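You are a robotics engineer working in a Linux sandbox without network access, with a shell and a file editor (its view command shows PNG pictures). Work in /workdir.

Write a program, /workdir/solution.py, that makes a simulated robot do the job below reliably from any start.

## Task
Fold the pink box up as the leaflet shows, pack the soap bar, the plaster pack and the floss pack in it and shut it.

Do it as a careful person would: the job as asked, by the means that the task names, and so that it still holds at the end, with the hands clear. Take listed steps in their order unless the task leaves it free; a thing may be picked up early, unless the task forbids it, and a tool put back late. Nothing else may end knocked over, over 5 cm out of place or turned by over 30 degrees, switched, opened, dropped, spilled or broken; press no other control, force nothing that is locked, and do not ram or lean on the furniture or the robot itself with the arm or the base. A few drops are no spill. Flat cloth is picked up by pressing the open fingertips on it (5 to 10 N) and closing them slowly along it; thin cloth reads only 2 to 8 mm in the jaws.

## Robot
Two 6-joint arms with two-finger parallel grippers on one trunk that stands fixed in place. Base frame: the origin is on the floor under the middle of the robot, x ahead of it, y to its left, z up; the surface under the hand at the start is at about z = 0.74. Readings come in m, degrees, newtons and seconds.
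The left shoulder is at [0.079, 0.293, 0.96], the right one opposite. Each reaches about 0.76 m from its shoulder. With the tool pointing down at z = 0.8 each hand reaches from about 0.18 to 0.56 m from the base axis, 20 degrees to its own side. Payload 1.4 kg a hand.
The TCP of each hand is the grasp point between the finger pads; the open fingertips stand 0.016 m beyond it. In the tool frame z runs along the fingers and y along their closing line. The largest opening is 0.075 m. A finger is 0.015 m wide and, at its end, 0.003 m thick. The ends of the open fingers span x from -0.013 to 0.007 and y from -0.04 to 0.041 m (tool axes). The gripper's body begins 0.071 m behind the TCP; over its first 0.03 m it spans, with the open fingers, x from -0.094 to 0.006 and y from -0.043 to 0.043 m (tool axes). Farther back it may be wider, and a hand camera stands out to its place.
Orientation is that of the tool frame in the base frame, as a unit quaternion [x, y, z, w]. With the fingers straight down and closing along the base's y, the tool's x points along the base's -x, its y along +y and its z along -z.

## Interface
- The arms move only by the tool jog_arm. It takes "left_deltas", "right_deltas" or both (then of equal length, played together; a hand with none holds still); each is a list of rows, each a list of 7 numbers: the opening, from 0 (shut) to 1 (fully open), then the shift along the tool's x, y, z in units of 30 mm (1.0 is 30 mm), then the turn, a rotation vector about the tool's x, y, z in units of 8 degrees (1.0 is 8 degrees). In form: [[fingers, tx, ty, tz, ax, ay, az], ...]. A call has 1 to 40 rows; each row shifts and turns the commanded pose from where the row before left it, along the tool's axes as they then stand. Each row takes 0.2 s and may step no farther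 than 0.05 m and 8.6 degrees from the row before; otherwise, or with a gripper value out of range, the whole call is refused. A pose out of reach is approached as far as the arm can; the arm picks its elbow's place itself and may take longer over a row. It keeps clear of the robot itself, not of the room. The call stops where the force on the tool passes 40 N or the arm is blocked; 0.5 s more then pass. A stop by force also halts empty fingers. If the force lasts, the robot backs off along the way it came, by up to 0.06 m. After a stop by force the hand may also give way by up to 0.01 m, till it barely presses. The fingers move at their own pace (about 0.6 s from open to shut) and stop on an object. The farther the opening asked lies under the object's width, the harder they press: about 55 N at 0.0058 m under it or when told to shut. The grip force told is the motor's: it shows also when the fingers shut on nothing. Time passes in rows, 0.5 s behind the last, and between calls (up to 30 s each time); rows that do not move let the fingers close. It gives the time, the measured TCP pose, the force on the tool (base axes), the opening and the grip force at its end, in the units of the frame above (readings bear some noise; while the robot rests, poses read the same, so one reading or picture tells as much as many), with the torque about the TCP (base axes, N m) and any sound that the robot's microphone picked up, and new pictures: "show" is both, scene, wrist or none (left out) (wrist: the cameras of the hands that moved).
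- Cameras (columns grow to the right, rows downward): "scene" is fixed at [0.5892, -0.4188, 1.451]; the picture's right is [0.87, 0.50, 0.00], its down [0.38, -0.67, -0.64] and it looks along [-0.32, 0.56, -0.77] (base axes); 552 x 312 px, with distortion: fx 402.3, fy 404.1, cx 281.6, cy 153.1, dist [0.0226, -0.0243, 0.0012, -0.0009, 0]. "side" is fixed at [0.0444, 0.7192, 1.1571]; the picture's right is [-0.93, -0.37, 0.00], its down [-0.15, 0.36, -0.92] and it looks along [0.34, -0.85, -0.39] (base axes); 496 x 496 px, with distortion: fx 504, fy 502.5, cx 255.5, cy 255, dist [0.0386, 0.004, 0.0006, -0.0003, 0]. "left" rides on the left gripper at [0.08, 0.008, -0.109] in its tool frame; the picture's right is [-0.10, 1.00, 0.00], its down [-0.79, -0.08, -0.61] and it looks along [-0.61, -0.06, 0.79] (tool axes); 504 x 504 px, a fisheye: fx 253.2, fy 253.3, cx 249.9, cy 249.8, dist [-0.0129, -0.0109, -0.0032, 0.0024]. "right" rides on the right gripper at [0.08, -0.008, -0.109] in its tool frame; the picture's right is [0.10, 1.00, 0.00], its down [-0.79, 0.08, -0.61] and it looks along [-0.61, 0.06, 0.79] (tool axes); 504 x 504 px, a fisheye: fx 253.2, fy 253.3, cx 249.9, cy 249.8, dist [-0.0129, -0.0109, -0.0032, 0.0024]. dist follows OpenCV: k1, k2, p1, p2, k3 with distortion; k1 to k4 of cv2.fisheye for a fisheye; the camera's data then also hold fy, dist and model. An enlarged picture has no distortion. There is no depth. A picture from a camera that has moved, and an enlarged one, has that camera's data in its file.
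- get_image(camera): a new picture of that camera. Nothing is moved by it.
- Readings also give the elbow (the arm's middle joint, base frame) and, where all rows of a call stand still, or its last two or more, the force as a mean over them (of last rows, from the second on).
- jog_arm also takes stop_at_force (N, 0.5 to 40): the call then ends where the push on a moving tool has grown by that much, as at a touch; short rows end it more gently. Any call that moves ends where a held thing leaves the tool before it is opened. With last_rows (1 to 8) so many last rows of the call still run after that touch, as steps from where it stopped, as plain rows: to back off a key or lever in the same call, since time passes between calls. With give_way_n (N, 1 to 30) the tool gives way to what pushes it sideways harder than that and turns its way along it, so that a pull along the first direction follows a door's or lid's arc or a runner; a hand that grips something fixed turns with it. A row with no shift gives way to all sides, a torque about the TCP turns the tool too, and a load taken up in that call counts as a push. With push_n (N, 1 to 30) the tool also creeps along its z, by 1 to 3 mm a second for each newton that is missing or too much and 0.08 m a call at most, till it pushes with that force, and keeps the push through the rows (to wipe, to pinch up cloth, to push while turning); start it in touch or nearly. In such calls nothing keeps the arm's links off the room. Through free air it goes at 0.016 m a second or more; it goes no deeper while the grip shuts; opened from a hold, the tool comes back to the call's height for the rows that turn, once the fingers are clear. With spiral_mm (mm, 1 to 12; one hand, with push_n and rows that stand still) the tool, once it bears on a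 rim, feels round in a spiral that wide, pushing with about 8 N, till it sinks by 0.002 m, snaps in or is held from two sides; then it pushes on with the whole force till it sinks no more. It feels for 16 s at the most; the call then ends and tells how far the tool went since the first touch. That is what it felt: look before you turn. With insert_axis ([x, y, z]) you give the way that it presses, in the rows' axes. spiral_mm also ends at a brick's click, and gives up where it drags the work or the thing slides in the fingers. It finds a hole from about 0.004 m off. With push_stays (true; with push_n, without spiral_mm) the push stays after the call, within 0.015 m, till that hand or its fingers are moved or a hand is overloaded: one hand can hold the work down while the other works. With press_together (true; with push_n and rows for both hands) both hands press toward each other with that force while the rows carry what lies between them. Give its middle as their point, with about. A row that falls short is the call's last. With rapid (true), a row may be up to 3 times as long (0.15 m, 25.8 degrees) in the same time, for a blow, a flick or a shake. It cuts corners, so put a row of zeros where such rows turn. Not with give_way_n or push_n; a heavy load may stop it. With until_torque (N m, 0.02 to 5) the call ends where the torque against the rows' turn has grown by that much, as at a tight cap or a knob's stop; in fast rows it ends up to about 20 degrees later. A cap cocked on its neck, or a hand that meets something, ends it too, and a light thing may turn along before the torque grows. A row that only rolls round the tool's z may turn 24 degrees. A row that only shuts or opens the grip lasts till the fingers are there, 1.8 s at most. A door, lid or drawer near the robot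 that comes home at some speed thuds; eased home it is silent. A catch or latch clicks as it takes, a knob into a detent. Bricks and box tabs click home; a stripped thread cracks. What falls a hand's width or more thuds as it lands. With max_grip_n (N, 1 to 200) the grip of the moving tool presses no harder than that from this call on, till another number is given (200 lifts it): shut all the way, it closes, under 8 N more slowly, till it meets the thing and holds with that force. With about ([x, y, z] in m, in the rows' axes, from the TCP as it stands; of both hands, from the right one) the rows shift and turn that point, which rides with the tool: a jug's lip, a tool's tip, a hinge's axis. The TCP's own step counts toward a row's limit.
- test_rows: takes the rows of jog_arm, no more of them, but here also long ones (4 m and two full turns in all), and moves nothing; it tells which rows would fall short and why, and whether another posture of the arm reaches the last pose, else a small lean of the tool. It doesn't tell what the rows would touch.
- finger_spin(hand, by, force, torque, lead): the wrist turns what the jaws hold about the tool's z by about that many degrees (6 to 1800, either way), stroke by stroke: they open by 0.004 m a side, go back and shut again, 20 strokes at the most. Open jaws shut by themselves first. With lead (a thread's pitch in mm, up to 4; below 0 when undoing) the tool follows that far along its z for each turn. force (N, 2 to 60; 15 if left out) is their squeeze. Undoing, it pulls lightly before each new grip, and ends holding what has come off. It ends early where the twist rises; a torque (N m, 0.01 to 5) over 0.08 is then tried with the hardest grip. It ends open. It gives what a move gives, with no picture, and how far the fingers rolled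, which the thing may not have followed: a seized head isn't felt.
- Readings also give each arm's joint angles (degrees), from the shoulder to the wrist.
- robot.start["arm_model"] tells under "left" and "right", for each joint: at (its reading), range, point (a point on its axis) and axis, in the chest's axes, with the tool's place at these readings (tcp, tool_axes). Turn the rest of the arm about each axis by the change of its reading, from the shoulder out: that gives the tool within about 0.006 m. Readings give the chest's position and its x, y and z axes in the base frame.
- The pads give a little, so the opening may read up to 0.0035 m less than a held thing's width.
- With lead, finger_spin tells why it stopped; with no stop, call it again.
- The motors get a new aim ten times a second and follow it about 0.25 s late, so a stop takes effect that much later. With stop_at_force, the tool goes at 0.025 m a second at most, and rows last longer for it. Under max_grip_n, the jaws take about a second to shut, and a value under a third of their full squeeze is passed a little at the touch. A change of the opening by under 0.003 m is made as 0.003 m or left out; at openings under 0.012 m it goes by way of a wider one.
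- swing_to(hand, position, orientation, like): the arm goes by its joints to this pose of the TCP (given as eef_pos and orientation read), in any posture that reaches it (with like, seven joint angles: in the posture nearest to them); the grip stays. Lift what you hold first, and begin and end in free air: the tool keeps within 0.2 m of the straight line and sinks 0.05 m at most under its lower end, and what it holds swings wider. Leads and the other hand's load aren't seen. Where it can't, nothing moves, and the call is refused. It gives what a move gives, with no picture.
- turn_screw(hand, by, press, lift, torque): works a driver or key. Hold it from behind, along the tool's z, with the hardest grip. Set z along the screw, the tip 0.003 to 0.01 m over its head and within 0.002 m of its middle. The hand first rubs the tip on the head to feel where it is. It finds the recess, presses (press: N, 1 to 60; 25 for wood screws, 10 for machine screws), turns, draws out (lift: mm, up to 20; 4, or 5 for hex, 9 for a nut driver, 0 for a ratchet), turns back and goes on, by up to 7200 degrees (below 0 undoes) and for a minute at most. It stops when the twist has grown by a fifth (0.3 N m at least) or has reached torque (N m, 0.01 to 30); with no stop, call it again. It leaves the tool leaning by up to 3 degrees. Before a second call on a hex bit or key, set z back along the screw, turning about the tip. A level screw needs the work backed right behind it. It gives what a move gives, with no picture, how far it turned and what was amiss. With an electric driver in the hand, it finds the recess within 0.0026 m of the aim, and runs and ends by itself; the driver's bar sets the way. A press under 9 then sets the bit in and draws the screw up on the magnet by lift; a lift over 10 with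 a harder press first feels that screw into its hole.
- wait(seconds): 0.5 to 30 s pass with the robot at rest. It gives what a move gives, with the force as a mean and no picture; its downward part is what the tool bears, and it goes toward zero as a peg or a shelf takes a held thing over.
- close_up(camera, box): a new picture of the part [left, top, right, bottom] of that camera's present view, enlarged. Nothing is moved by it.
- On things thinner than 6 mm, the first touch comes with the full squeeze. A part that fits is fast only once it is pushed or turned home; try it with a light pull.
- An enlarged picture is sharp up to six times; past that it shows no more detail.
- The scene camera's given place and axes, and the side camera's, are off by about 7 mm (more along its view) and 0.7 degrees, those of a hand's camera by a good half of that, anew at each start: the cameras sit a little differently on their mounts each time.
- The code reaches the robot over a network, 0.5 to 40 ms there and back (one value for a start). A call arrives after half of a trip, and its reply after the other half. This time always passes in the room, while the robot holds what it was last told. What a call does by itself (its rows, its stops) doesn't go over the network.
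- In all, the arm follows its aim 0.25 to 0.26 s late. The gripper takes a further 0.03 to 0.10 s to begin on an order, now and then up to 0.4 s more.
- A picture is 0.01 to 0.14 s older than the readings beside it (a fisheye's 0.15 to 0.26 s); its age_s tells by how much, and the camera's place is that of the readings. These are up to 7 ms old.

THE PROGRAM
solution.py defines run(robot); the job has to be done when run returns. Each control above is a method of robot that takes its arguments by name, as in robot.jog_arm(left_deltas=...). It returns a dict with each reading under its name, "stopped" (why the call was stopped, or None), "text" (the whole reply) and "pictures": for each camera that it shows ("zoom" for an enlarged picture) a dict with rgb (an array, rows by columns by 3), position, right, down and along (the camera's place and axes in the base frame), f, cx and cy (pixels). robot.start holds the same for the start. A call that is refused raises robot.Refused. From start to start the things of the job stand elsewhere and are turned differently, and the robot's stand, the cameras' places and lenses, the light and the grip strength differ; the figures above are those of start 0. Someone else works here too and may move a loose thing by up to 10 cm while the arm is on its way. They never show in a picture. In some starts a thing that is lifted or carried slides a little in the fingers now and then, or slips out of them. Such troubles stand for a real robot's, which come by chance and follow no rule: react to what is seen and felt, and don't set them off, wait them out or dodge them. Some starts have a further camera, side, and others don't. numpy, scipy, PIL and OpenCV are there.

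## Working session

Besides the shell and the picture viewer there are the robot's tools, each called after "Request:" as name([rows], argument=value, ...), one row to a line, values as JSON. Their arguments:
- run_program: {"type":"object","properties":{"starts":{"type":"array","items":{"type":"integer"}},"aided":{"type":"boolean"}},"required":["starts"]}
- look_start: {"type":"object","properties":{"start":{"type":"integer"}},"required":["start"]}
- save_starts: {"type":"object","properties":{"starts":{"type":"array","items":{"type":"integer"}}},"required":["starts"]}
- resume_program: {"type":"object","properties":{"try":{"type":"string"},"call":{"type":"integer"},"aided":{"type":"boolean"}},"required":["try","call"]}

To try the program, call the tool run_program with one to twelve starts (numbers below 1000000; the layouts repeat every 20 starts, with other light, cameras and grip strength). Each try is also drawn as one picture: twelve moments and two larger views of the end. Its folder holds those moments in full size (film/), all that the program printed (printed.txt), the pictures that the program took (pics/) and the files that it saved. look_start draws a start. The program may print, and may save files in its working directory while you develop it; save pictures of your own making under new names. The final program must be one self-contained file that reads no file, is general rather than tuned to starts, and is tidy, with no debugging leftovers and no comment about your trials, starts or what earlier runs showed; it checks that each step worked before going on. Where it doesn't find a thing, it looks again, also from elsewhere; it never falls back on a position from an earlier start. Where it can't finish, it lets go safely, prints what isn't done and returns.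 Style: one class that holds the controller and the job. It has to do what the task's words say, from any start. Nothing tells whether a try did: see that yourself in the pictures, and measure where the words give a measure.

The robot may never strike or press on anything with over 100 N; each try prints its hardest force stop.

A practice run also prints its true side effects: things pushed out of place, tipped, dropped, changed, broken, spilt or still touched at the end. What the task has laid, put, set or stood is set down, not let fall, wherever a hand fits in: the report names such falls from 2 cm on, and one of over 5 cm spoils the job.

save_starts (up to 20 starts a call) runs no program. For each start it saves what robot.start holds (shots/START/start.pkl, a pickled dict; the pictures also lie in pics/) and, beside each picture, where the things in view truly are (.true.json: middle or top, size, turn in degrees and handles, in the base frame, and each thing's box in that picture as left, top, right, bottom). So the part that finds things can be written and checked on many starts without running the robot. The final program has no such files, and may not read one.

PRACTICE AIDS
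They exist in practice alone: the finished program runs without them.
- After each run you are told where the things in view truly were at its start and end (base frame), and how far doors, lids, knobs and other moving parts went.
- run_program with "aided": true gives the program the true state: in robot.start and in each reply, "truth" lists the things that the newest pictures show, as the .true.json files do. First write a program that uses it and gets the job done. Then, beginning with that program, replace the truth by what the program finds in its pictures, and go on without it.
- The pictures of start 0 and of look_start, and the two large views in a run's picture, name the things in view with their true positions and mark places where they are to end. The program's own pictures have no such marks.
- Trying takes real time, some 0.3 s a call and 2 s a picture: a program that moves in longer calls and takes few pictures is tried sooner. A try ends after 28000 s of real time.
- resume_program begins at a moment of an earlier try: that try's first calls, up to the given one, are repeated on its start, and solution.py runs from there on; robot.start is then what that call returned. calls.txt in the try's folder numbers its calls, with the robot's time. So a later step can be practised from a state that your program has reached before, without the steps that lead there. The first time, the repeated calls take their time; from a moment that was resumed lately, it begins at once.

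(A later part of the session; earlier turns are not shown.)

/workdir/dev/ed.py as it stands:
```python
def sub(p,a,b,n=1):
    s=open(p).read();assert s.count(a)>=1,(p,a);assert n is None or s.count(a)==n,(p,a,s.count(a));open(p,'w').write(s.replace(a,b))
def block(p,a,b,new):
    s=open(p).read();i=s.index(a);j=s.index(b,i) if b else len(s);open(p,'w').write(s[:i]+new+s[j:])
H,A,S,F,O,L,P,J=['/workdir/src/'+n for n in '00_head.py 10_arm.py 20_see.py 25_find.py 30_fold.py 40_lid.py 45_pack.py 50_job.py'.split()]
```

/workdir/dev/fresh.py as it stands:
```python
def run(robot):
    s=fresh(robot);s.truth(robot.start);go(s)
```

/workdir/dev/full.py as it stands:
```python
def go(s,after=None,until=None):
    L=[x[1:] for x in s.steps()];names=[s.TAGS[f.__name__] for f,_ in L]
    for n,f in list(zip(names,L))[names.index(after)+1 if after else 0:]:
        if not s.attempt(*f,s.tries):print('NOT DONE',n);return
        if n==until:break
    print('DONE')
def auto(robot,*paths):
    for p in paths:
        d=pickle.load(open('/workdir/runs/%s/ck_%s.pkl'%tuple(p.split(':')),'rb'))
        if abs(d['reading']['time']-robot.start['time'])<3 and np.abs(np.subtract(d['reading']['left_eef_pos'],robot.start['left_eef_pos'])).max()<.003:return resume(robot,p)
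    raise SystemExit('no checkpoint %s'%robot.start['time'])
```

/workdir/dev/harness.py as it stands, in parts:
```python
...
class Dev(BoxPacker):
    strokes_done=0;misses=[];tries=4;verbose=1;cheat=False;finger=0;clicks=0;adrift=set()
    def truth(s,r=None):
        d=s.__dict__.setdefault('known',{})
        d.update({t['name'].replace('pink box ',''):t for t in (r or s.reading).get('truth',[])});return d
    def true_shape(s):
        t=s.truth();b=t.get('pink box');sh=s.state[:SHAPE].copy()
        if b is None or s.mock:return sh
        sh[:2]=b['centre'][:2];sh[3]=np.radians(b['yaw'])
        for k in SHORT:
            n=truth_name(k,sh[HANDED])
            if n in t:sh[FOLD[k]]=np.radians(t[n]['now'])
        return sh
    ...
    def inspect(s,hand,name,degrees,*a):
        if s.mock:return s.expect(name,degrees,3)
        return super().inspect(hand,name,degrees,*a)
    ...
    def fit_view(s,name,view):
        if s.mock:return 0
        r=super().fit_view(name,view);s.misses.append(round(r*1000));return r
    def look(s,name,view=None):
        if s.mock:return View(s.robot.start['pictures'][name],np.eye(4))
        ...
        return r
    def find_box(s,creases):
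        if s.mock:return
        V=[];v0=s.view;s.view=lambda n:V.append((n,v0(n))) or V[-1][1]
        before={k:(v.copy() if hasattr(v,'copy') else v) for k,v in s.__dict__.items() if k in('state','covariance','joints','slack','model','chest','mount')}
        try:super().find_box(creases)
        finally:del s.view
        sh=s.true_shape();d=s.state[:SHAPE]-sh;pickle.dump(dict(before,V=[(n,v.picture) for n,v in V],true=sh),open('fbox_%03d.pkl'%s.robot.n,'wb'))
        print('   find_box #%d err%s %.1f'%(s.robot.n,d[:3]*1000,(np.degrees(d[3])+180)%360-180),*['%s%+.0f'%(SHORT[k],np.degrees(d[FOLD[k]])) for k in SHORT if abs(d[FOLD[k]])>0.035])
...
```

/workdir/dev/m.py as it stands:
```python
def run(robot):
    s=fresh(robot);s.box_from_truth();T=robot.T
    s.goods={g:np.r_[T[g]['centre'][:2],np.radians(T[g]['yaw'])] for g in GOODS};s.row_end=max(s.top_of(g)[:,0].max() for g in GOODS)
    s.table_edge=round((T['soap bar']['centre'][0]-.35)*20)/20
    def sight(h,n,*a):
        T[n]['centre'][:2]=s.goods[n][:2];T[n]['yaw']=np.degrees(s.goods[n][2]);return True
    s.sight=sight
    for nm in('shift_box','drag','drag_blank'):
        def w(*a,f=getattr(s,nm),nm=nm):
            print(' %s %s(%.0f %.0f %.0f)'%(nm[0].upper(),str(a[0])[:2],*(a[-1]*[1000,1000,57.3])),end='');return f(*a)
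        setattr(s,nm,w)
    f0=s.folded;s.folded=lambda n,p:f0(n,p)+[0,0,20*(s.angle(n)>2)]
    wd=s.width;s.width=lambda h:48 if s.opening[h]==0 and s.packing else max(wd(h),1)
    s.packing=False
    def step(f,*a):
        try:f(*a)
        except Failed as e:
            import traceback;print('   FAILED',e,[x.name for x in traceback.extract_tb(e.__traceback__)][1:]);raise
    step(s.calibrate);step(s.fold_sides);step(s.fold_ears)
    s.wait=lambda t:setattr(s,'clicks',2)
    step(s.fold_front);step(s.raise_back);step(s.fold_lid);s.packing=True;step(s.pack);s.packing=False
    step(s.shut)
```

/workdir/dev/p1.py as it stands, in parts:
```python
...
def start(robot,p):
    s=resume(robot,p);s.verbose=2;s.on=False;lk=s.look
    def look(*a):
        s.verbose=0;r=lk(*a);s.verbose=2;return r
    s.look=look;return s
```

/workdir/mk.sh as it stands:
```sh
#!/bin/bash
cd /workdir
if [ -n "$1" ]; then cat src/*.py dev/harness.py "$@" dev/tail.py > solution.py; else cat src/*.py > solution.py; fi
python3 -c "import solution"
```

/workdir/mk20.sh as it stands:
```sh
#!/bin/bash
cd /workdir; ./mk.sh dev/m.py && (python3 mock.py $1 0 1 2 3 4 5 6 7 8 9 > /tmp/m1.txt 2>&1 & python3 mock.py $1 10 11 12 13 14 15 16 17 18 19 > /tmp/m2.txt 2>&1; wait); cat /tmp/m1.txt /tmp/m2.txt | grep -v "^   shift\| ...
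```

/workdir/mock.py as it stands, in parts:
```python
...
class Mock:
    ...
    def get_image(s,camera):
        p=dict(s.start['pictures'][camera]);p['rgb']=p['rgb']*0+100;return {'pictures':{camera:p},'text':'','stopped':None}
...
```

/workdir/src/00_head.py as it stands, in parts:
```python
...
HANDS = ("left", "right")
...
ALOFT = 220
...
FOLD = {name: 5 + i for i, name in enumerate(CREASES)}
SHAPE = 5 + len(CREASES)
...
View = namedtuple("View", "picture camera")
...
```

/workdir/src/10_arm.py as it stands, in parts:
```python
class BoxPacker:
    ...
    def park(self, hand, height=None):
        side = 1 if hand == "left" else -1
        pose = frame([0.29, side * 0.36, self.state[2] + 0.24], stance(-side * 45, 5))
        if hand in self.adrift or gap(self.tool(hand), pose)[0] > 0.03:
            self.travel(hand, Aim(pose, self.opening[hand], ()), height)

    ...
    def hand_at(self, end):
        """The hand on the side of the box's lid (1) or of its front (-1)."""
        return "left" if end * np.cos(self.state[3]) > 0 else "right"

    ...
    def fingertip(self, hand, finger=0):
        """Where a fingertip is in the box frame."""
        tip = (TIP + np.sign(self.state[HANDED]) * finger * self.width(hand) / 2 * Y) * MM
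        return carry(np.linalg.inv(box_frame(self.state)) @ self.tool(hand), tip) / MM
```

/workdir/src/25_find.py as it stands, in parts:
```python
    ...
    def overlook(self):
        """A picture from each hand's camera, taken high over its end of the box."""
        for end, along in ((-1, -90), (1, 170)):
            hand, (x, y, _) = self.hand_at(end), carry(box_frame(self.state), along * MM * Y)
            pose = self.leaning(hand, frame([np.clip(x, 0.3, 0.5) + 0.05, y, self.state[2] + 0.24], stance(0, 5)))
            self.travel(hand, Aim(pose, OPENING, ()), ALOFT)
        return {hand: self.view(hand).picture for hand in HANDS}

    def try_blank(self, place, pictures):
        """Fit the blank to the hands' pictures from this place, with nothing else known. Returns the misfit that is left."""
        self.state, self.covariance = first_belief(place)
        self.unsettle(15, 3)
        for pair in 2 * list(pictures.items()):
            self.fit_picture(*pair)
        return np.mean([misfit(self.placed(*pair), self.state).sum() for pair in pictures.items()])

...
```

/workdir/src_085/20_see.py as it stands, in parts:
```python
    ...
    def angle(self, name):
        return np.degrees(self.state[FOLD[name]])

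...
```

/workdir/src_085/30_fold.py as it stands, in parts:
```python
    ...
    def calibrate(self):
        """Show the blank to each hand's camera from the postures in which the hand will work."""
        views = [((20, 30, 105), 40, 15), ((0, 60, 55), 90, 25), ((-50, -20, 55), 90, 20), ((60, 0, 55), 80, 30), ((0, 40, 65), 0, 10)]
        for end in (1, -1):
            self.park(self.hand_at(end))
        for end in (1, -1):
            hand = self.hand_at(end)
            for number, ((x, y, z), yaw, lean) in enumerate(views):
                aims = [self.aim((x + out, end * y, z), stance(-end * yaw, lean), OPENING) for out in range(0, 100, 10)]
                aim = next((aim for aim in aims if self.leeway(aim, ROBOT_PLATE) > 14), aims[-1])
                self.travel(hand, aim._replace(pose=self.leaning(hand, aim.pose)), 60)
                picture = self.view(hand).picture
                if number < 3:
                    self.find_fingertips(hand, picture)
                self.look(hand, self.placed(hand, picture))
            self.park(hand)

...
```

```bash
cd /workdir; cat > /tmp/e2.py <<'EOF'
exec(open('dev/ed.py').read())
sub(O,'''        for end in (1, -1):
            self.park(self.hand_at(end))
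        for end in (1, -1):
            hand = self.hand_at(end)
            for number''','''        for end in (1, -1):
            hand = self.hand_at(end)
            for number''')
D='dev/harness.py'
sub(D,"strokes_done=0;","")
sub(D,'''    def find_box(s,creases):
        if s.mock:return
''','''    def try_blank(s,place,pictures):
        r=super().try_blank(place,pictures);print('   try_blank',place*[1000,1000,57.3],'->',s.state[[0,1,3]]*[1000,1000,57.3],'miss',round(r*1000));return r
    def find_box(s,creases):
        if s.mock:
            s.view=lambda n:View(s.robot.start['pictures'][n],np.eye(4));s.overlook()
            for h in HANDS:s.park(h,ALOFT)
            return
''')
sub(D,'''        r=super().fit_view(name,view);s.misses.append(round(r*1000));return r
''','''        b=inspect.stack(0)[1].function=='bend'
        if b:
            s.truth(s.robot.get_image(camera='scene'));N=('back wall','lid','near wing','far wing','flap');a0=np.array([s.angle(n) for n in N]);t0=s.fingertip(name)
        r=super().fit_view(name,view);s.misses.append(round(r*1000))
        if b:
            sh=s.true_shape();print('   bendfit #%d m%d'%(s.robot.n,r*1000),'before',a0,'after',np.array([s.angle(n) for n in N]),'true',np.degrees([sh[FOLD[n]] for n in N]),'tip',s.fingertip(name)-t0)
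        return r
''')
sub(D,'''        sh=s.true_shape();d=s.state[:SHAPE]-sh;pickle.dump(dict(before,V=''','''        s.truth(s.robot.get_image(camera='scene'))
        sh=s.true_shape();d=s.state[:SHAPE]-sh;pickle.dump(dict(before,V=''')
sub('dev/m.py',"    step(s.calibrate)","    s.find_box([]);step(s.calibrate)")
EOF
python3 /tmp/e2.py; grep -n "def view" -B1 -A3 dev/harness.py dev/tail.py | head; cat dev/tail.py; ./mk.sh dev/m.py; ./mk20.sh - 2>&1 | cut -c1-200 | tail -50
```

```text
_run=run
def run(robot):
    try: _run(robot)
    except Failed as e: print('FAILED',e)
    finally:
        if type(robot).__name__!='Mock': print(' '*2600)

0 D so(506 173 87) S 1(355 -30 4) S 1(340 -35 3) mock time 565
1 D fl(504 -157 -81) S 1(355 45 176) S 1(340 65 176) mock time 579
2 D fl(505 -121 -79) S 1(365 -30 0) S 1(345 -50 4) mock time 574
3 D pl(494 -45 -83) D fl(495 -157 -116) S 1(350 -30 2) S 1(340 -50 3) mock time 578
4 D [ (440 -30 0) S -1(375 -30 0) S 1(395 -30 0) S 1(410 -50 13) D pl(541 60 -70) D fl(571 -140 -108) D so(577 144 -66) mock time 632
5 S 1(365 -30 0) S 1(360 -50 6) mock time 555
6 D fl(499 -120 -66) S 1(355 -45 6) S 1(340 -50 2) mock time 576
7 D fl(491 -178 -124) S 1(350 0 4) S 1(340 -30 2) mock time 569
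8 D fl(576 -118 55) S -1(365 -30 0) S 1(360 -50 6) D pl(544 36 -73) D so(555 198 -83) mock time 594
9 S -1(365 -30 0) S 1(360 -50 6) D fl(547 -34 -113) D pl(551 64 -76) D so(572 194 -78) mock time 592
10 D [ (355 -30 2) S 1(360 -50 6) D pl(531 -100 -90) D so(504 44 -102) mock time 578
11 D [ (440 -30 0) S -1(375 -30 0) S 1(395 -30 0) S 1(410 -50 13) D pl(586 -80 -130) D so(590 125 -55) mock time 613
12 S 1(355 -30 4) D pl(503 58 -95) S 1(340 -50 2) mock time 564
13 D [ (440 -30 0) S -1(375 -30 0) S 1(395 -30 0) S 1(410 -50 13) D fl(588 -139 -119) D so(545 18 -141)MOCK: limit w left [544.4 36.2 833.8] [ 25.5 70.6 27. 70.1 67. -60.7] D pl(629 164 2) mock time 6
14 S 1(355 -30 0) S 1(340 -65 4) mock time 556
15 S -1(375 -30 0) S 1(395 -30 0) S 1(410 -50 13) D pl(580 -111 -117) D so(559 71 -72) D fl(547 -261 -77) mock time 611
16 D fl(501 -211 -110) D [ (355 -30 2) S 1(360 -50 6) D pl(526 -90 -88) D so(507 71 -108) mock time 587
17 D fl(491 -231 -68) S 1(365 -15 4) S 1(350 -50 5) mock time 564
18 S 1(365 -30 0) S 1(360 -50 6) D pl(526 4 -79) mock time 568
19 S 1(355 -45 6) mock time 546
```

```bash
cd /workdir; rm -rf src_086; cp -r src src_086; ./mk.sh dev/full.py dev/fresh.py
```

```text
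(no output)
```

Request:
run_program(starts=[124,141,142,145,146,148,149,151,153,154,155,156], aided=true)

```text
start 124: the program crashed; ended at 100 s after 64 calls; force stops 0; side effects: none; picture: runs/086_start124/film.png
truly, at the start (base frame, m): pink box middle [0.481, -0.008, 0.741], turned 10.0 degrees; soap bar middle [0.652, 0.114, 0.75], turned -86.0 degrees; pink box inside top [0.48, -0.007, 0.743], turned 10.0 degrees; plaster pack middle [0.661, 0.0, 0.749], turned -90.0 degrees; floss pack middle [0.661, -0.11, 0.749], turned -88.0 degrees; pink box left lid wing middle [0.346, 0.182, 0.741], turned to 0.0 degrees (shut 90.0, open 0.0); pink box left back ear middle [0.354, 0.077, 0.741], turned to 0.0 degrees (shut 90.0, open 0.0); pink box left front ear middle [0.389, -0.133, 0.741], turned to -0.0 degrees (shut 90.0, open 0.0); pink box left side middle [0.371, -0.027, 0.741], turned to 0.0 degrees (shut 90.0, open 0.0); pink box lid middle [0.446, 0.196, 0.741], turned to 0.0 degrees (shut 90.0, open 0.0); pink box back wall middle [0.463, 0.096, 0.741], turned to -0.0 degrees (shut 90.0, open 0.0); pink box front wall middle [0.499, -0.113, 0.741], turned to -0.0 degrees (shut 90.0, open 0.0); pink box wall top middle [0.503, -0.141, 0.741], turned to -0.0 degrees (shut 90.0, open 0.0); pink box lid flap middle [0.43, 0.291, 0.741], turned to 0.0 degrees (shut 90.0, open 0.0); pink box inner wall middle [0.508, -0.168, 0.741], turned to 0.0 degrees (shut 90.0, open 0.0); pink box right lid wing middle [0.545, 0.216, 0.741], turned to 0.0 degrees (shut 90.0, open 0.0)
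truly, at the end (base frame, m): pink box middle [0.481, -0.008, 0.741], turned 10.0 degrees; soap bar middle [0.652, 0.114, 0.75], turned -86.0 degrees; pink box inside top [0.48, -0.007, 0.743], turned 10.0 degrees; plaster pack middle [0.661, 0.0, 0.749], turned -90.0 degrees; floss pack middle [0.661, -0.11, 0.749], turned -88.0 degrees; thread guard middle [0.387, -0.437, 0.762], turned 0.0 degrees; pink box lid flap middle [0.43, 0.291, 0.741], turned to 0.0 degrees (shut 90.0, open 0.0); thread guard middle [0.387, -0.523, 0.762], turned 0.0 degrees; pink box left lid wing middle [0.346, 0.182, 0.741], turned to 0.0 degrees (shut 90.0, open 0.0); guard board middle [0.43, -0.48, 0.752], turned -90.0 degrees; thread guard middle [0.473, -0.437, 0.756], turned 0.0 degrees; pink box lid middle [0.446, 0.196, 0.741], turned to 0.0 degrees (shut 90.0, open 0.0); thread guard middle [0.473, -0.523, 0.756], turned 0.0 degrees; pink box left front ear middle [0.389, -0.133, 0.741], turned to -0.0 degrees (shut 90.0, open 0.0); pink box left back ear middle [0.354, 0.077, 0.741], turned to 0.0 degrees (shut 90.0, open 0.0); pink box right lid wing middle [0.545, 0.216, 0.741], turned to 0.0 degrees (shut 90.0, open 0.0)
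truly, parts that move: pink box left lid wing turns from 90 (shut) to 0 (open) degrees: 0 at the start, 0 to 0 on the way, 0 at the end; pink box left back ear turns from 90 (shut) to 0 (open) degrees: 0 at the start, 0 to 0 on the way, 0 at the end; pink box left front ear turns from 90 (shut) to 0 (open) degrees: -0 at the start, -0 to -0 on the way, -0 at the end; pink box left side turns from 90 (shut) to 0 (open) degrees: 0 at the start, 0 to 0 on the way, 0 at the end; pink box lid turns from 90 (shut) to 0 (open) degrees: 0 at the start, 0 to 0 on the way, 0 at the end; pink box back wall turns from 90 (shut) to 0 (open) degrees: -0 at the start, -0 to -0 on the way, -0 at the end; pink box front wall turns from 90 (shut) to 0 (open) degrees: -0 at the start, -0 to -0 on the way, -0 at the end; pink box wall top turns from 90 (shut) to 0 (open) degrees: -0 at the start, -0 to -0 on the way, -0 at the end
                                                                                                                                                                                                                                                                                                                                                                                                                                                                                                                                                                                                                                                                                                                                                                                                                                                                                                                                                                                                                                                                                                                                                                                                                                                                                                                                                                                                                                                                                                                                  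                                                                        
Traceback (most recent call last):
  File "solution.py", line 2076, in run
    try: _run(robot)
         ~~~~^^^^^^^
  File "solution.py", line 2071, in run
    s=fresh(robot);s.truth(robot.start);go(s)
                                        ~~^^^
  File "solution.py", line 2062, in go
    if not s.attempt(*f,s.tries):print('NOT DONE',n);return
           ~~~~~~~~~^^^^^^^^^^^^
  File "solution.py", line 2002, in attempt
    if r:s.ckpt(s.TAGS[step.__name__])
         ~~~~~~^^^^^^^^^^^^^^^^^^^^^^^
  File "solution.py", line 2044, in ckpt
    pickle.dump(d,open('ck_%s.pkl'%tag,'wb'))
    ~~~~~~~~~~~^^^^^^^^^^^^^^^^^^^^^^^^^^^^^^
_pickle.PicklingError: Can't pickle <class '<run_path>.Bend'>: import of module '<run_path>' failed

start 141: the program crashed; ended at 96 s after 64 calls; force stops 0; side effects: none; picture: runs/086_start141/film.png
truly, at the start (base frame, m): pink box middle [0.3, 0.032, 0.741], turned 161.0 degrees; soap bar middle [0.501, 0.209, 0.75], turned -96.0 degrees; pink box inside top [0.299, 0.03, 0.743], turned 161.0 degrees; plaster pack middle [0.493, -0.046, 0.749], turned -54.0 degrees; floss pack middle [0.444, -0.157, 0.749], turned -81.0 degrees; pink box inner wall middle [0.352, 0.185, 0.741], turned to 0.0 degrees (shut 90.0, open 0.0); pink box wall top middle [0.343, 0.159, 0.741], turned to -0.0 degrees (shut 90.0, open 0.0); pink box front wall middle [0.334, 0.132, 0.741], turned to -0.0 degrees (shut 90.0, open 0.0); pink box right front ear middle [0.229, 0.169, 0.741], turned to -0.0 degrees (shut 90.0, open 0.0); thread guard middle [0.237, -0.473, 0.762], turned 0.0 degrees; thread guard middle [0.323, -0.473, 0.756], turned 0.0 degrees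; thread guard middle [0.237, -0.387, 0.762], turned 0.0 degrees; pink box left front ear middle [0.439, 0.098, 0.741], turned to -0.0 degrees (shut 90.0, open 0.0); guard board middle [0.28, -0.43, 0.752], turned -90.0 degrees; thread guard middle [0.323, -0.387, 0.756], turned 0.0 degrees; pink box right side middle [0.194, 0.068, 0.741], turned to 0.0 degrees (shut 90.0, open 0.0)
truly, at the end (base frame, m): pink box middle [0.3, 0.032, 0.741], turned 161.0 degrees; soap bar middle [0.501, 0.209, 0.75], turned -96.0 degrees; pink box inside top [0.299, 0.03, 0.743], turned 161.0 degrees; plaster pack middle [0.493, -0.046, 0.749], turned -54.0 degrees; floss pack middle [0.444, -0.157, 0.749], turned -81.0 degrees; thread guard middle [0.323, -0.387, 0.756], turned 0.0 degrees; thread guard middle [0.237, -0.387, 0.762], turned 0.0 degrees; guard board middle [0.28, -0.43, 0.752], turned -90.0 degrees; thread guard middle [0.323, -0.473, 0.756], turned 0.0 degrees; thread guard middle [0.237, -0.473, 0.762], turned 0.0 degrees; spare wheel middle [0.44, -0.37, 0.752], turned 0.0 degrees; pink box lid flap middle [0.202, -0.256, 0.741], turned to 0.0 degrees (shut 90.0, open 0.0); pink box left lid wing middle [0.328, -0.2, 0.741], turned to 0.0 degrees (shut 90.0, open 0.0); pink box inner wall middle [0.352, 0.185, 0.741], turned to 0.0 degrees (shut 90.0, open 0.0); spare wheel middle [0.44, -0.495, 0.752], turned 0.0 degrees; pink box right front ear middle [0.229, 0.169, 0.741], turned to -0.0 degrees (shut 90.0, open 0.0)
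truly, parts that move: pink box inner wall turns from 90 (shut) to 0 (open) degrees: 0 at the start, 0 to 0 on the way, 0 at the end; pink box wall top turns from 90 (shut) to 0 (open) degrees: -0 at the start, -0 to -0 on the way, -0 at the end; pink box front wall turns from 90 (shut) to 0 (open) degrees: -0 at the start, -0 to -0 on the way, -0 at the end; pink box right front ear turns from 90 (shut) to 0 (open) degrees: -0 at the start, -0 to -0 on the way, -0 at the end; pink box left front ear turns from 90 (shut) to 0 (open) degrees: -0 at the start, -0 to -0 on the way, -0 at the end; pink box right side turns from 90 (shut) to 0 (open) degrees: 0 at the start, 0 to 0 on the way, 0 at the end; pink box lid flap turns from 90 (shut) to 0 (open) degrees: 0 at the start, 0 to 0 on the way, 0 at the end; pink box left lid wing turns from 90 (shut) to 0 (open) degrees: 0 at the start, 0 to 0 on the way, 0 at the end
                                                                                                                                                                                                                                                                                                                                                                                                                                                                                                                                                                                                                                                                                                                                                                                                                                                                                                                                                                                                                                                                                                                                                                                                                                                                                                                                                                                                                                                                                                                         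                                                                                 
Traceback (most recent call last):
  File "solution.py", line 2076, in run
    try: _run(robot)
         ~~~~^^^^^^^
  File "solution.py", line 2071, in run
    s=fresh(robot);s.truth(robot.start);go(s)
                                        ~~^^^
  File "solution.py", line 2062, in go
    if not s.attempt(*f,s.tries):print('NOT DONE',n);return
           ~~~~~~~~~^^^^^^^^^^^^
  File "solution.py", line 2002, in attempt
    if r:s.ckpt(s.TAGS[step.__name__])
         ~~~~~~^^^^^^^^^^^^^^^^^^^^^^^
  File "solution.py", line 2044, in ckpt
    pickle.dump(d,open('ck_%s.pkl'%tag,'wb'))
    ~~~~~~~~~~~^^^^^^^^^^^^^^^^^^^^^^^^^^^^^^
_pickle.PicklingError: Can't pickle <class '<run_path>.Bend'>: import of module '<run_path>' failed

start 142: the program ran to its end; ended at 128 s after 90 calls; force stops 0; side effects: none; picture: runs/086_start142/film.png
truly, at the start (base frame, m): pink box middle [0.304, -0.175, 0.741], turned 6.0 degrees; soap bar middle [0.504, 0.048, 0.75], turned -94.0 degrees; pink box inside top [0.304, -0.174, 0.743], turned 6.0 degrees; plaster pack middle [0.5, -0.296, 0.749], turned 111.0 degrees; floss pack middle [0.489, -0.121, 0.749], turned -79.0 degrees; pink box lid middle [0.284, 0.031, 0.741], turned to 0.0 degrees (shut 90.0, open 0.0); pink box inner wall middle [0.32, -0.336, 0.741], turned to 0.0 degrees (shut 90.0, open 0.0); pink box wall top middle [0.317, -0.309, 0.741], turned to -0.0 degrees (shut 90.0, open 0.0); pink box right front ear middle [0.425, -0.271, 0.741], turned to -0.0 degrees (shut 90.0, open 0.0); pink box front wall middle [0.315, -0.281, 0.741], turned to -0.0 degrees (shut 90.0, open 0.0); pink box left lid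 wing middle [0.184, 0.024, 0.741], turned to 0.0 degrees (shut 90.0, open 0.0); pink box back wall middle [0.294, -0.07, 0.741], turned to -0.0 degrees (shut 90.0, open 0.0); pink box lid flap middle [0.275, 0.127, 0.741], turned to 0.0 degrees (shut 90.0, open 0.0); pink box right lid wing middle [0.384, 0.044, 0.741], turned to 0.0 degrees (shut 90.0, open 0.0); pink box left back ear middle [0.184, -0.081, 0.741], turned to 0.0 degrees (shut 90.0, open 0.0); spare wheel middle [0.44, -0.47, 0.752], turned 0.0 degrees
truly, at the end (base frame, m): pink box middle [0.304, -0.175, 0.741], turned 6.0 degrees; soap bar middle [0.504, 0.048, 0.75], turned -94.0 degrees; pink box inside top [0.304, -0.174, 0.743], turned 6.0 degrees; plaster pack middle [0.5, -0.296, 0.749], turned 111.0 degrees; floss pack middle [0.489, -0.121, 0.749], turned -79.0 degrees; pink box inner wall middle [0.32, -0.336, 0.741], turned to 0.0 degrees (shut 90.0, open 0.0); pink box wall top middle [0.317, -0.309, 0.741], turned to -0.0 degrees (shut 90.0, open 0.0); pink box front wall middle [0.315, -0.281, 0.741], turned to -0.0 degrees (shut 90.0, open 0.0); thread guard middle [0.323, -0.487, 0.756], turned 0.0 degrees; thread guard middle [0.237, -0.487, 0.762], turned 0.0 degrees; pink box left front ear middle [0.204, -0.293, 0.741], turned to -0.0 degrees (shut 90.0, open 0.0); pink box right front ear middle [0.425, -0.271, 0.741], turned to -0.0 degrees (shut 90.0, open 0.0); guard board middle [0.28, -0.53, 0.752], turned -90.0 degrees; spare wheel middle [0.44, -0.47, 0.752], turned 0.0 degrees; pink box left side middle [0.194, -0.186, 0.741], turned to 0.0 degrees (shut 90.0, open 0.0); thread guard middle [0.323, -0.573, 0.756], turned 0.0 degrees
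truly, parts that move: pink box lid turns from 90 (shut) to 0 (open) degrees: 0 at the start, 0 to 0 on the way, 0 at the end; pink box inner wall turns from 90 (shut) to 0 (open) degrees: 0 at the start, 0 to 0 on the way, 0 at the end; pink box wall top turns from 90 (shut) to 0 (open) degrees: -0 at the start, -0 to -0 on the way, -0 at the end; pink box right front ear turns from 90 (shut) to 0 (open) degrees: -0 at the start, -0 to -0 on the way, -0 at the end; pink box front wall turns from 90 (shut) to 0 (open) degrees: -0 at the start, -0 to -0 on the way, -0 at the end; pink box left lid wing turns from 90 (shut) to 0 (open) degrees: 0 at the start, 0 to 0 on the way, 0 at the end; pink box back wall turns from 90 (shut) to 0 (open) degrees: -0 at the start, -0 to -0 on the way, -0 at the end; pink box lid flap turns from 90 (shut) to 0 (open) degrees: 0 at the start, 0 to 0 on the way, 0 at the end

start 145: the program crashed; ended at 96 s after 64 calls; force stops 0; side effects: none; picture: runs/086_start145/film.png
truly, at the start (base frame, m): pink box middle [0.329, -0.015, 0.741], turned 7.0 degrees; soap bar middle [0.549, 0.208, 0.75], turned 98.0 degrees; pink box inside top [0.329, -0.014, 0.743], turned 7.0 degrees; plaster pack middle [0.529, 0.059, 0.749], turned -75.0 degrees; floss pack middle [0.548, -0.097, 0.749], turned -102.0 degrees; pink box wall top middle [0.345, -0.149, 0.741], turned to -0.0 degrees (shut 90.0, open 0.0); pink box inner wall middle [0.349, -0.176, 0.741], turned to 0.0 degrees (shut 90.0, open 0.0); pink box front wall middle [0.342, -0.121, 0.741], turned to -0.0 degrees (shut 90.0, open 0.0); pink box right front ear middle [0.452, -0.109, 0.741], turned to -0.0 degrees (shut 90.0, open 0.0); pink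 box back wall middle [0.316, 0.09, 0.741], turned to -0.0 degrees (shut 90.0, open 0.0); pink box lid middle [0.304, 0.19, 0.741], turned to 0.0 degrees (shut 90.0, open 0.0); pink box left front ear middle [0.232, -0.136, 0.741], turned to -0.0 degrees (shut 90.0, open 0.0); pink box right back ear middle [0.426, 0.103, 0.741], turned to 0.0 degrees (shut 90.0, open 0.0); pink box left back ear middle [0.206, 0.076, 0.741], turned to 0.0 degrees (shut 90.0, open 0.0); pink box right lid wing middle [0.403, 0.206, 0.741], turned to 0.0 degrees (shut 90.0, open 0.0); pink box left lid wing middle [0.203, 0.181, 0.741], turned to 0.0 degrees (shut 90.0, open 0.0)
truly, at the end (base frame, m): pink box middle [0.329, -0.015, 0.741], turned 7.0 degrees; soap bar middle [0.549, 0.208, 0.75], turned 98.0 degrees; pink box inside top [0.329, -0.014, 0.743], turned 7.0 degrees; plaster pack middle [0.529, 0.059, 0.749], turned -75.0 degrees; floss pack middle [0.548, -0.097, 0.749], turned -102.0 degrees; thread guard middle [0.287, -0.437, 0.762], turned 0.0 degrees; thread guard middle [0.373, -0.437, 0.756], turned 0.0 degrees; pink box lid flap middle [0.292, 0.286, 0.741], turned to 0.0 degrees (shut 90.0, open 0.0); guard board middle [0.33, -0.48, 0.752], turned -90.0 degrees; thread guard middle [0.287, -0.523, 0.762], turned 0.0 degrees; thread guard middle [0.373, -0.523, 0.756], turned 0.0 degrees; pink box lid middle [0.304, 0.19, 0.741], turned to 0.0 degrees (shut 90.0, open 0.0); pink box right lid wing middle [0.403, 0.206, 0.741], turned to 0.0 degrees (shut 90.0, open 0.0); spare wheel middle [0.49, -0.42, 0.752], turned 0.0 degrees; pink box inner wall middle [0.349, -0.176, 0.741], turned to 0.0 degrees (shut 90.0, open 0.0); pink box left lid wing middle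 [0.203, 0.181, 0.741], turned to 0.0 degrees (shut 90.0, open 0.0)
truly, parts that move: pink box wall top turns from 90 (shut) to 0 (open) degrees: -0 at the start, -0 to -0 on the way, -0 at the end; pink box inner wall turns from 90 (shut) to 0 (open) degrees: 0 at the start, 0 to 0 on the way, 0 at the end; pink box front wall turns from 90 (shut) to 0 (open) degrees: -0 at the start, -0 to -0 on the way, -0 at the end; pink box right front ear turns from 90 (shut) to 0 (open) degrees: -0 at the start, -0 to -0 on the way, -0 at the end; pink box back wall turns from 90 (shut) to 0 (open) degrees: -0 at the start, -0 to -0 on the way, -0 at the end; pink box lid turns from 90 (shut) to 0 (open) degrees: 0 at the start, 0 to 0 on the way, 0 at the end; pink box left front ear turns from 90 (shut) to 0 (open) degrees: -0 at the start, -0 to -0 on the way, -0 at the end; pink box right back ear turns from 90 (shut) to 0 (open) degrees: 0 at the start, 0 to 0 on the way, 0 at the end
                                                                                                                                                                                                                                                                                                                                                                                                                                                                                                                                                                                                                                                                                                                                                                                                                                                                                                                                                                                                                                                                                                                                                                                                                                                                                                                                                                                                                                                      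                                                                                                                                                    
Traceback (most recent call last):
  File "solution.py", line 2076, in run
    try: _run(robot)
         ~~~~^^^^^^^
  File "solution.py", line 2071, in run
    s=fresh(robot);s.truth(robot.start);go(s)
                                        ~~^^^
  File "solution.py", line 2062, in go
    if not s.attempt(*f,s.tries):print('NOT DONE',n);return
           ~~~~~~~~~^^^^^^^^^^^^
  File "solution.py", line 2002, in attempt
    if r:s.ckpt(s.TAGS[step.__name__])
         ~~~~~~^^^^^^^^^^^^^^^^^^^^^^^
  File "solution.py", line 2044, in ckpt
    pickle.dump(d,open('ck_%s.pkl'%tag,'wb'))
    ~~~~~~~~~~~^^^^^^^^^^^^^^^^^^^^^^^^^^^^^^
_pickle.PicklingError: Can't pickle <class '<run_path>.Bend'>: import of module '<run_path>' failed

start 146: the program crashed; ended at 101 s after 64 calls; force stops 0; side effects: none; picture: runs/086_start146/film.png
truly, at the start (base frame, m): pink box middle [0.288, 0.081, 0.741], turned 23.0 degrees; soap bar middle [0.502, 0.191, 0.75], turned -96.0 degrees; pink box inside top [0.287, 0.083, 0.743], turned 23.0 degrees; plaster pack middle [0.505, 0.039, 0.749], turned -98.0 degrees; floss pack middle [0.453, -0.12, 0.749], turned -66.0 degrees; pink box left front ear middle [0.229, -0.061, 0.741], turned to -0.0 degrees (shut 90.0, open 0.0); pink box front wall middle [0.33, -0.016, 0.741], turned to -0.0 degrees (shut 90.0, open 0.0); pink box wall top middle [0.341, -0.042, 0.741], turned to -0.0 degrees (shut 90.0, open 0.0); pink box inner wall middle [0.352, -0.067, 0.741], turned to -0.0 degrees (shut 90.0, open 0.0); pink box left side middle [0.186, 0.037, 0.741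], turned to 0.0 degrees (shut 90.0, open 0.0); pink box back wall middle [0.245, 0.179, 0.741], turned to -0.0 degrees (shut 90.0, open 0.0); pink box right back ear middle [0.347, 0.222, 0.741], turned to 0.0 degrees (shut 90.0, open 0.0); pink box right side middle [0.39, 0.126, 0.741], turned to 0.0 degrees (shut 90.0, open 0.0); pink box right front ear middle [0.432, 0.027, 0.741], turned to -0.0 degrees (shut 90.0, open 0.0); pink box lid middle [0.205, 0.271, 0.741], turned to -0.0 degrees (shut 90.0, open 0.0); pink box left back ear middle [0.144, 0.134, 0.741], turned to 0.0 degrees (shut 90.0, open 0.0)
truly, at the end (base frame, m): pink box middle [0.288, 0.081, 0.741], turned 23.0 degrees; soap bar middle [0.502, 0.191, 0.75], turned -96.0 degrees; pink box inside top [0.287, 0.083, 0.743], turned 23.0 degrees; plaster pack middle [0.505, 0.039, 0.749], turned -98.0 degrees; floss pack middle [0.453, -0.12, 0.749], turned -66.0 degrees; thread guard middle [0.323, -0.387, 0.756], turned 0.0 degrees; thread guard middle [0.237, -0.387, 0.762], turned 0.0 degrees; pink box right lid wing middle [0.297, 0.315, 0.741], turned to 0.0 degrees (shut 90.0, open 0.0); guard board middle [0.28, -0.43, 0.752], turned -90.0 degrees; thread guard middle [0.323, -0.473, 0.756], turned 0.0 degrees; thread guard middle [0.237, -0.473, 0.762], turned 0.0 degrees; spare wheel middle [0.44, -0.37, 0.752], turned 0.0 degrees; pink box lid middle [0.205, 0.271, 0.741], turned to -0.0 degrees (shut 90.0, open 0.0); pink box lid flap middle [0.167, 0.36, 0.741], turned to 0.0 degrees (shut 90.0, open 0.0); pink box right back ear middle [0.347, 0.222, 0.741], turned to 0.0 degrees (shut 90.0, open 0.0); spare wheel middle [0.44, -0.495, 0.752], turned 0.0 degrees
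truly, parts that move: pink box left front ear turns from 90 (shut) to 0 (open) degrees: -0 at the start, -0 to -0 on the way, -0 at the end; pink box front wall turns from 90 (shut) to 0 (open) degrees: -0 at the start, -0 to -0 on the way, -0 at the end; pink box wall top turns from 90 (shut) to 0 (open) degrees: -0 at the start, -0 to -0 on the way, -0 at the end; pink box inner wall turns from 90 (shut) to 0 (open) degrees: -0 at the start, -0 to -0 on the way, -0 at the end; pink box left side turns from 90 (shut) to 0 (open) degrees: 0 at the start, 0 to 0 on the way, 0 at the end; pink box back wall turns from 90 (shut) to 0 (open) degrees: -0 at the start, -0 to -0 on the way, -0 at the end; pink box right back ear turns from 90 (shut) to 0 (open) degrees: 0 at the start, 0 to 0 on the way, 0 at the end; pink box right side turns from 90 (shut) to 0 (open) degrees: 0 at the start, 0 to 0 on the way, 0 at the end
                                                                                                                                                                                                                                                                                                                                                                                                                                                                                                                                                                                                                                                                                                                                                                                                                                                                                                                                                                                                                                                                                                                                                                                                                                                                                                                                                                                                                                                                                                                         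                                                                                 
Traceback (most recent call last):
  File "solution.py", line 2076, in run
    try: _run(robot)
         ~~~~^^^^^^^
  File "solution.py", line 2071, in run
    s=fresh(robot);s.truth(robot.start);go(s)
                                        ~~^^^
  File "solution.py", line 2062, in go
    if not s.attempt(*f,s.tries):print('NOT DONE',n);return
           ~~~~~~~~~^^^^^^^^^^^^
  File "solution.py", line 2002, in attempt
    if r:s.ckpt(s.TAGS[step.__name__])
         ~~~~~~^^^^^^^^^^^^^^^^^^^^^^^
  File "solution.py", line 2044, in ckpt
    pickle.dump(d,open('ck_%s.pkl'%tag,'wb'))
    ~~~~~~~~~~~^^^^^^^^^^^^^^^^^^^^^^^^^^^^^^
_pickle.PicklingError: Can't pickle <class '<run_path>.Bend'>: import of module '<run_path>' failed

start 148: the program crashed; ended at 101 s after 64 calls; force stops 0; side effects: none; picture: runs/086_start148/film.png
truly, at the start (base frame, m): pink box middle [0.388, 0.067, 0.741], turned -7.0 degrees; soap bar middle [0.6, 0.198, 0.75], turned -83.0 degrees; pink box inside top [0.388, 0.069, 0.743], turned -7.0 degrees; plaster pack middle [0.589, 0.036, 0.749], turned -93.0 degrees; floss pack middle [0.52, -0.118, 0.749], turned 55.0 degrees; pink box back wall middle [0.4, 0.173, 0.741], turned to -0.0 degrees (shut 90.0, open 0.0); pink box left back ear middle [0.29, 0.185, 0.741], turned to 0.0 degrees (shut 90.0, open 0.0); pink box inner wall middle [0.37, -0.093, 0.741], turned to 0.0 degrees (shut 90.0, open 0.0); pink box wall top middle [0.373, -0.066, 0.741], turned to -0.0 degrees (shut 90.0, open 0.0); pink box left front ear middle [0.265, -0.027, 0.741], turned to -0.0 degrees (shut 90.0, open 0.0); pink box front wall middle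 [0.376, -0.038, 0.741], turned to -0.0 degrees (shut 90.0, open 0.0); pink box lid middle [0.412, 0.273, 0.741], turned to 0.0 degrees (shut 90.0, open 0.0); pink box left lid wing middle [0.312, 0.288, 0.741], turned to 0.0 degrees (shut 90.0, open 0.0); pink box left side middle [0.278, 0.08, 0.741], turned to 0.0 degrees (shut 90.0, open 0.0); pink box right back ear middle [0.51, 0.16, 0.741], turned to 0.0 degrees (shut 90.0, open 0.0); pink box right lid wing middle [0.512, 0.265, 0.741], turned to 0.0 degrees (shut 90.0, open 0.0)
truly, at the end (base frame, m): pink box middle [0.388, 0.067, 0.741], turned -7.0 degrees; soap bar middle [0.6, 0.198, 0.75], turned -83.0 degrees; pink box inside top [0.388, 0.069, 0.743], turned -7.0 degrees; plaster pack middle [0.589, 0.036, 0.749], turned -93.0 degrees; floss pack middle [0.52, -0.118, 0.749], turned 55.0 degrees; thread guard middle [0.337, -0.387, 0.762], turned 0.0 degrees; pink box left lid wing middle [0.312, 0.288, 0.741], turned to 0.0 degrees (shut 90.0, open 0.0); thread guard middle [0.337, -0.473, 0.762], turned 0.0 degrees; thread guard middle [0.423, -0.387, 0.756], turned 0.0 degrees; guard board middle [0.38, -0.43, 0.752], turned -90.0 degrees; pink box lid flap middle [0.423, 0.369, 0.741], turned to 0.0 degrees (shut 90.0, open 0.0); pink box lid middle [0.412, 0.273, 0.741], turned to 0.0 degrees (shut 90.0, open 0.0); thread guard middle [0.423, -0.473, 0.756], turned 0.0 degrees; pink box left back ear middle [0.29, 0.185, 0.741], turned to 0.0 degrees (shut 90.0, open 0.0); pink box back wall middle [0.4, 0.173, 0.741], turned to -0.0 degrees (shut 90.0, open 0.0); pink box right lid wing middle [0.512, 0.265, 0.741], turned to 0.0 degrees (shut 90.0, open 0.0)
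truly, parts that move: pink box back wall turns from 90 (shut) to 0 (open) degrees: -0 at the start, -0 to -0 on the way, -0 at the end; pink box left back ear turns from 90 (shut) to 0 (open) degrees: 0 at the start, 0 to 0 on the way, 0 at the end; pink box inner wall turns from 90 (shut) to 0 (open) degrees: 0 at the start, 0 to 0 on the way, 0 at the end; pink box wall top turns from 90 (shut) to 0 (open) degrees: -0 at the start, -0 to -0 on the way, -0 at the end; pink box left front ear turns from 90 (shut) to 0 (open) degrees: -0 at the start, -0 to -0 on the way, -0 at the end; pink box front wall turns from 90 (shut) to 0 (open) degrees: -0 at the start, -0 to -0 on the way, -0 at the end; pink box lid turns from 90 (shut) to 0 (open) degrees: 0 at the start, 0 to 0 on the way, 0 at the end; pink box left lid wing turns from 90 (shut) to 0 (open) degrees: 0 at the start, 0 to 0 on the way, 0 at the end
                                                                                                                                                                                                                                                                                                                                                                                                                                                                                                                                                                                                                                                                                                                                                                                                                                                                                                                                                                                                                                                                                                                                                                                                                                                                                                                                                                                                                                                                                                                                 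                                                                         
Traceback (most recent call last):
  File "solution.py", line 2076, in run
    try: _run(robot)
         ~~~~^^^^^^^
  File "solution.py", line 2071, in run
    s=fresh(robot);s.truth(robot.start);go(s)
                                        ~~^^^
  File "solution.py", line 2062, in go
    if not s.attempt(*f,s.tries):print('NOT DONE',n);return
           ~~~~~~~~~^^^^^^^^^^^^
  File "solution.py", line 2002, in attempt
    if r:s.ckpt(s.TAGS[step.__name__])
         ~~~~~~^^^^^^^^^^^^^^^^^^^^^^^
  File "solution.py", line 2044, in ckpt
    pickle.dump(d,open('ck_%s.pkl'%tag,'wb'))
    ~~~~~~~~~~~^^^^^^^^^^^^^^^^^^^^^^^^^^^^^^
_pickle.PicklingError: Can't pickle <class '<run_path>.Bend'>: import of module '<run_path>' failed

start 149: the program crashed; ended at 100 s after 64 calls; force stops 0; side effects: none; picture: runs/086_start149/film.png
truly, at the start (base frame, m): pink box middle [0.413, -0.05, 0.741], turned 0.0 degrees; soap bar middle [0.602, 0.194, 0.75], turned -98.0 degrees; pink box inside top [0.413, -0.048, 0.743], turned 0.0 degrees; plaster pack middle [0.596, 0.064, 0.749], turned -96.0 degrees; floss pack middle [0.607, -0.034, 0.749], turned -93.0 degrees; pink box left lid wing middle [0.312, 0.16, 0.741], turned to 0.0 degrees (shut 90.0, open 0.0); pink box left side middle [0.302, -0.05, 0.741], turned to 0.0 degrees (shut 90.0, open 0.0); pink box left front ear middle [0.302, -0.158, 0.741], turned to -0.0 degrees (shut 90.0, open 0.0); pink box left back ear middle [0.302, 0.056, 0.741], turned to 0.0 degrees (shut 90.0, open 0.0); pink box lid middle [0.413, 0.157, 0.741], turned to 0.0 degrees (shut 90.0, open 0.0); pink box lid flap middle [0.412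, 0.254, 0.741], turned to 0.0 degrees (shut 90.0, open 0.0); pink box back wall middle [0.413, 0.056, 0.741], turned to -0.0 degrees (shut 90.0, open 0.0); pink box front wall middle [0.413, -0.156, 0.741], turned to -0.0 degrees (shut 90.0, open 0.0); pink box wall top middle [0.413, -0.184, 0.741], turned to -0.0 degrees (shut 90.0, open 0.0); pink box inner wall middle [0.413, -0.212, 0.741], turned to 0.0 degrees (shut 90.0, open 0.0); pink box right lid wing middle [0.513, 0.161, 0.741], turned to 0.0 degrees (shut 90.0, open 0.0)
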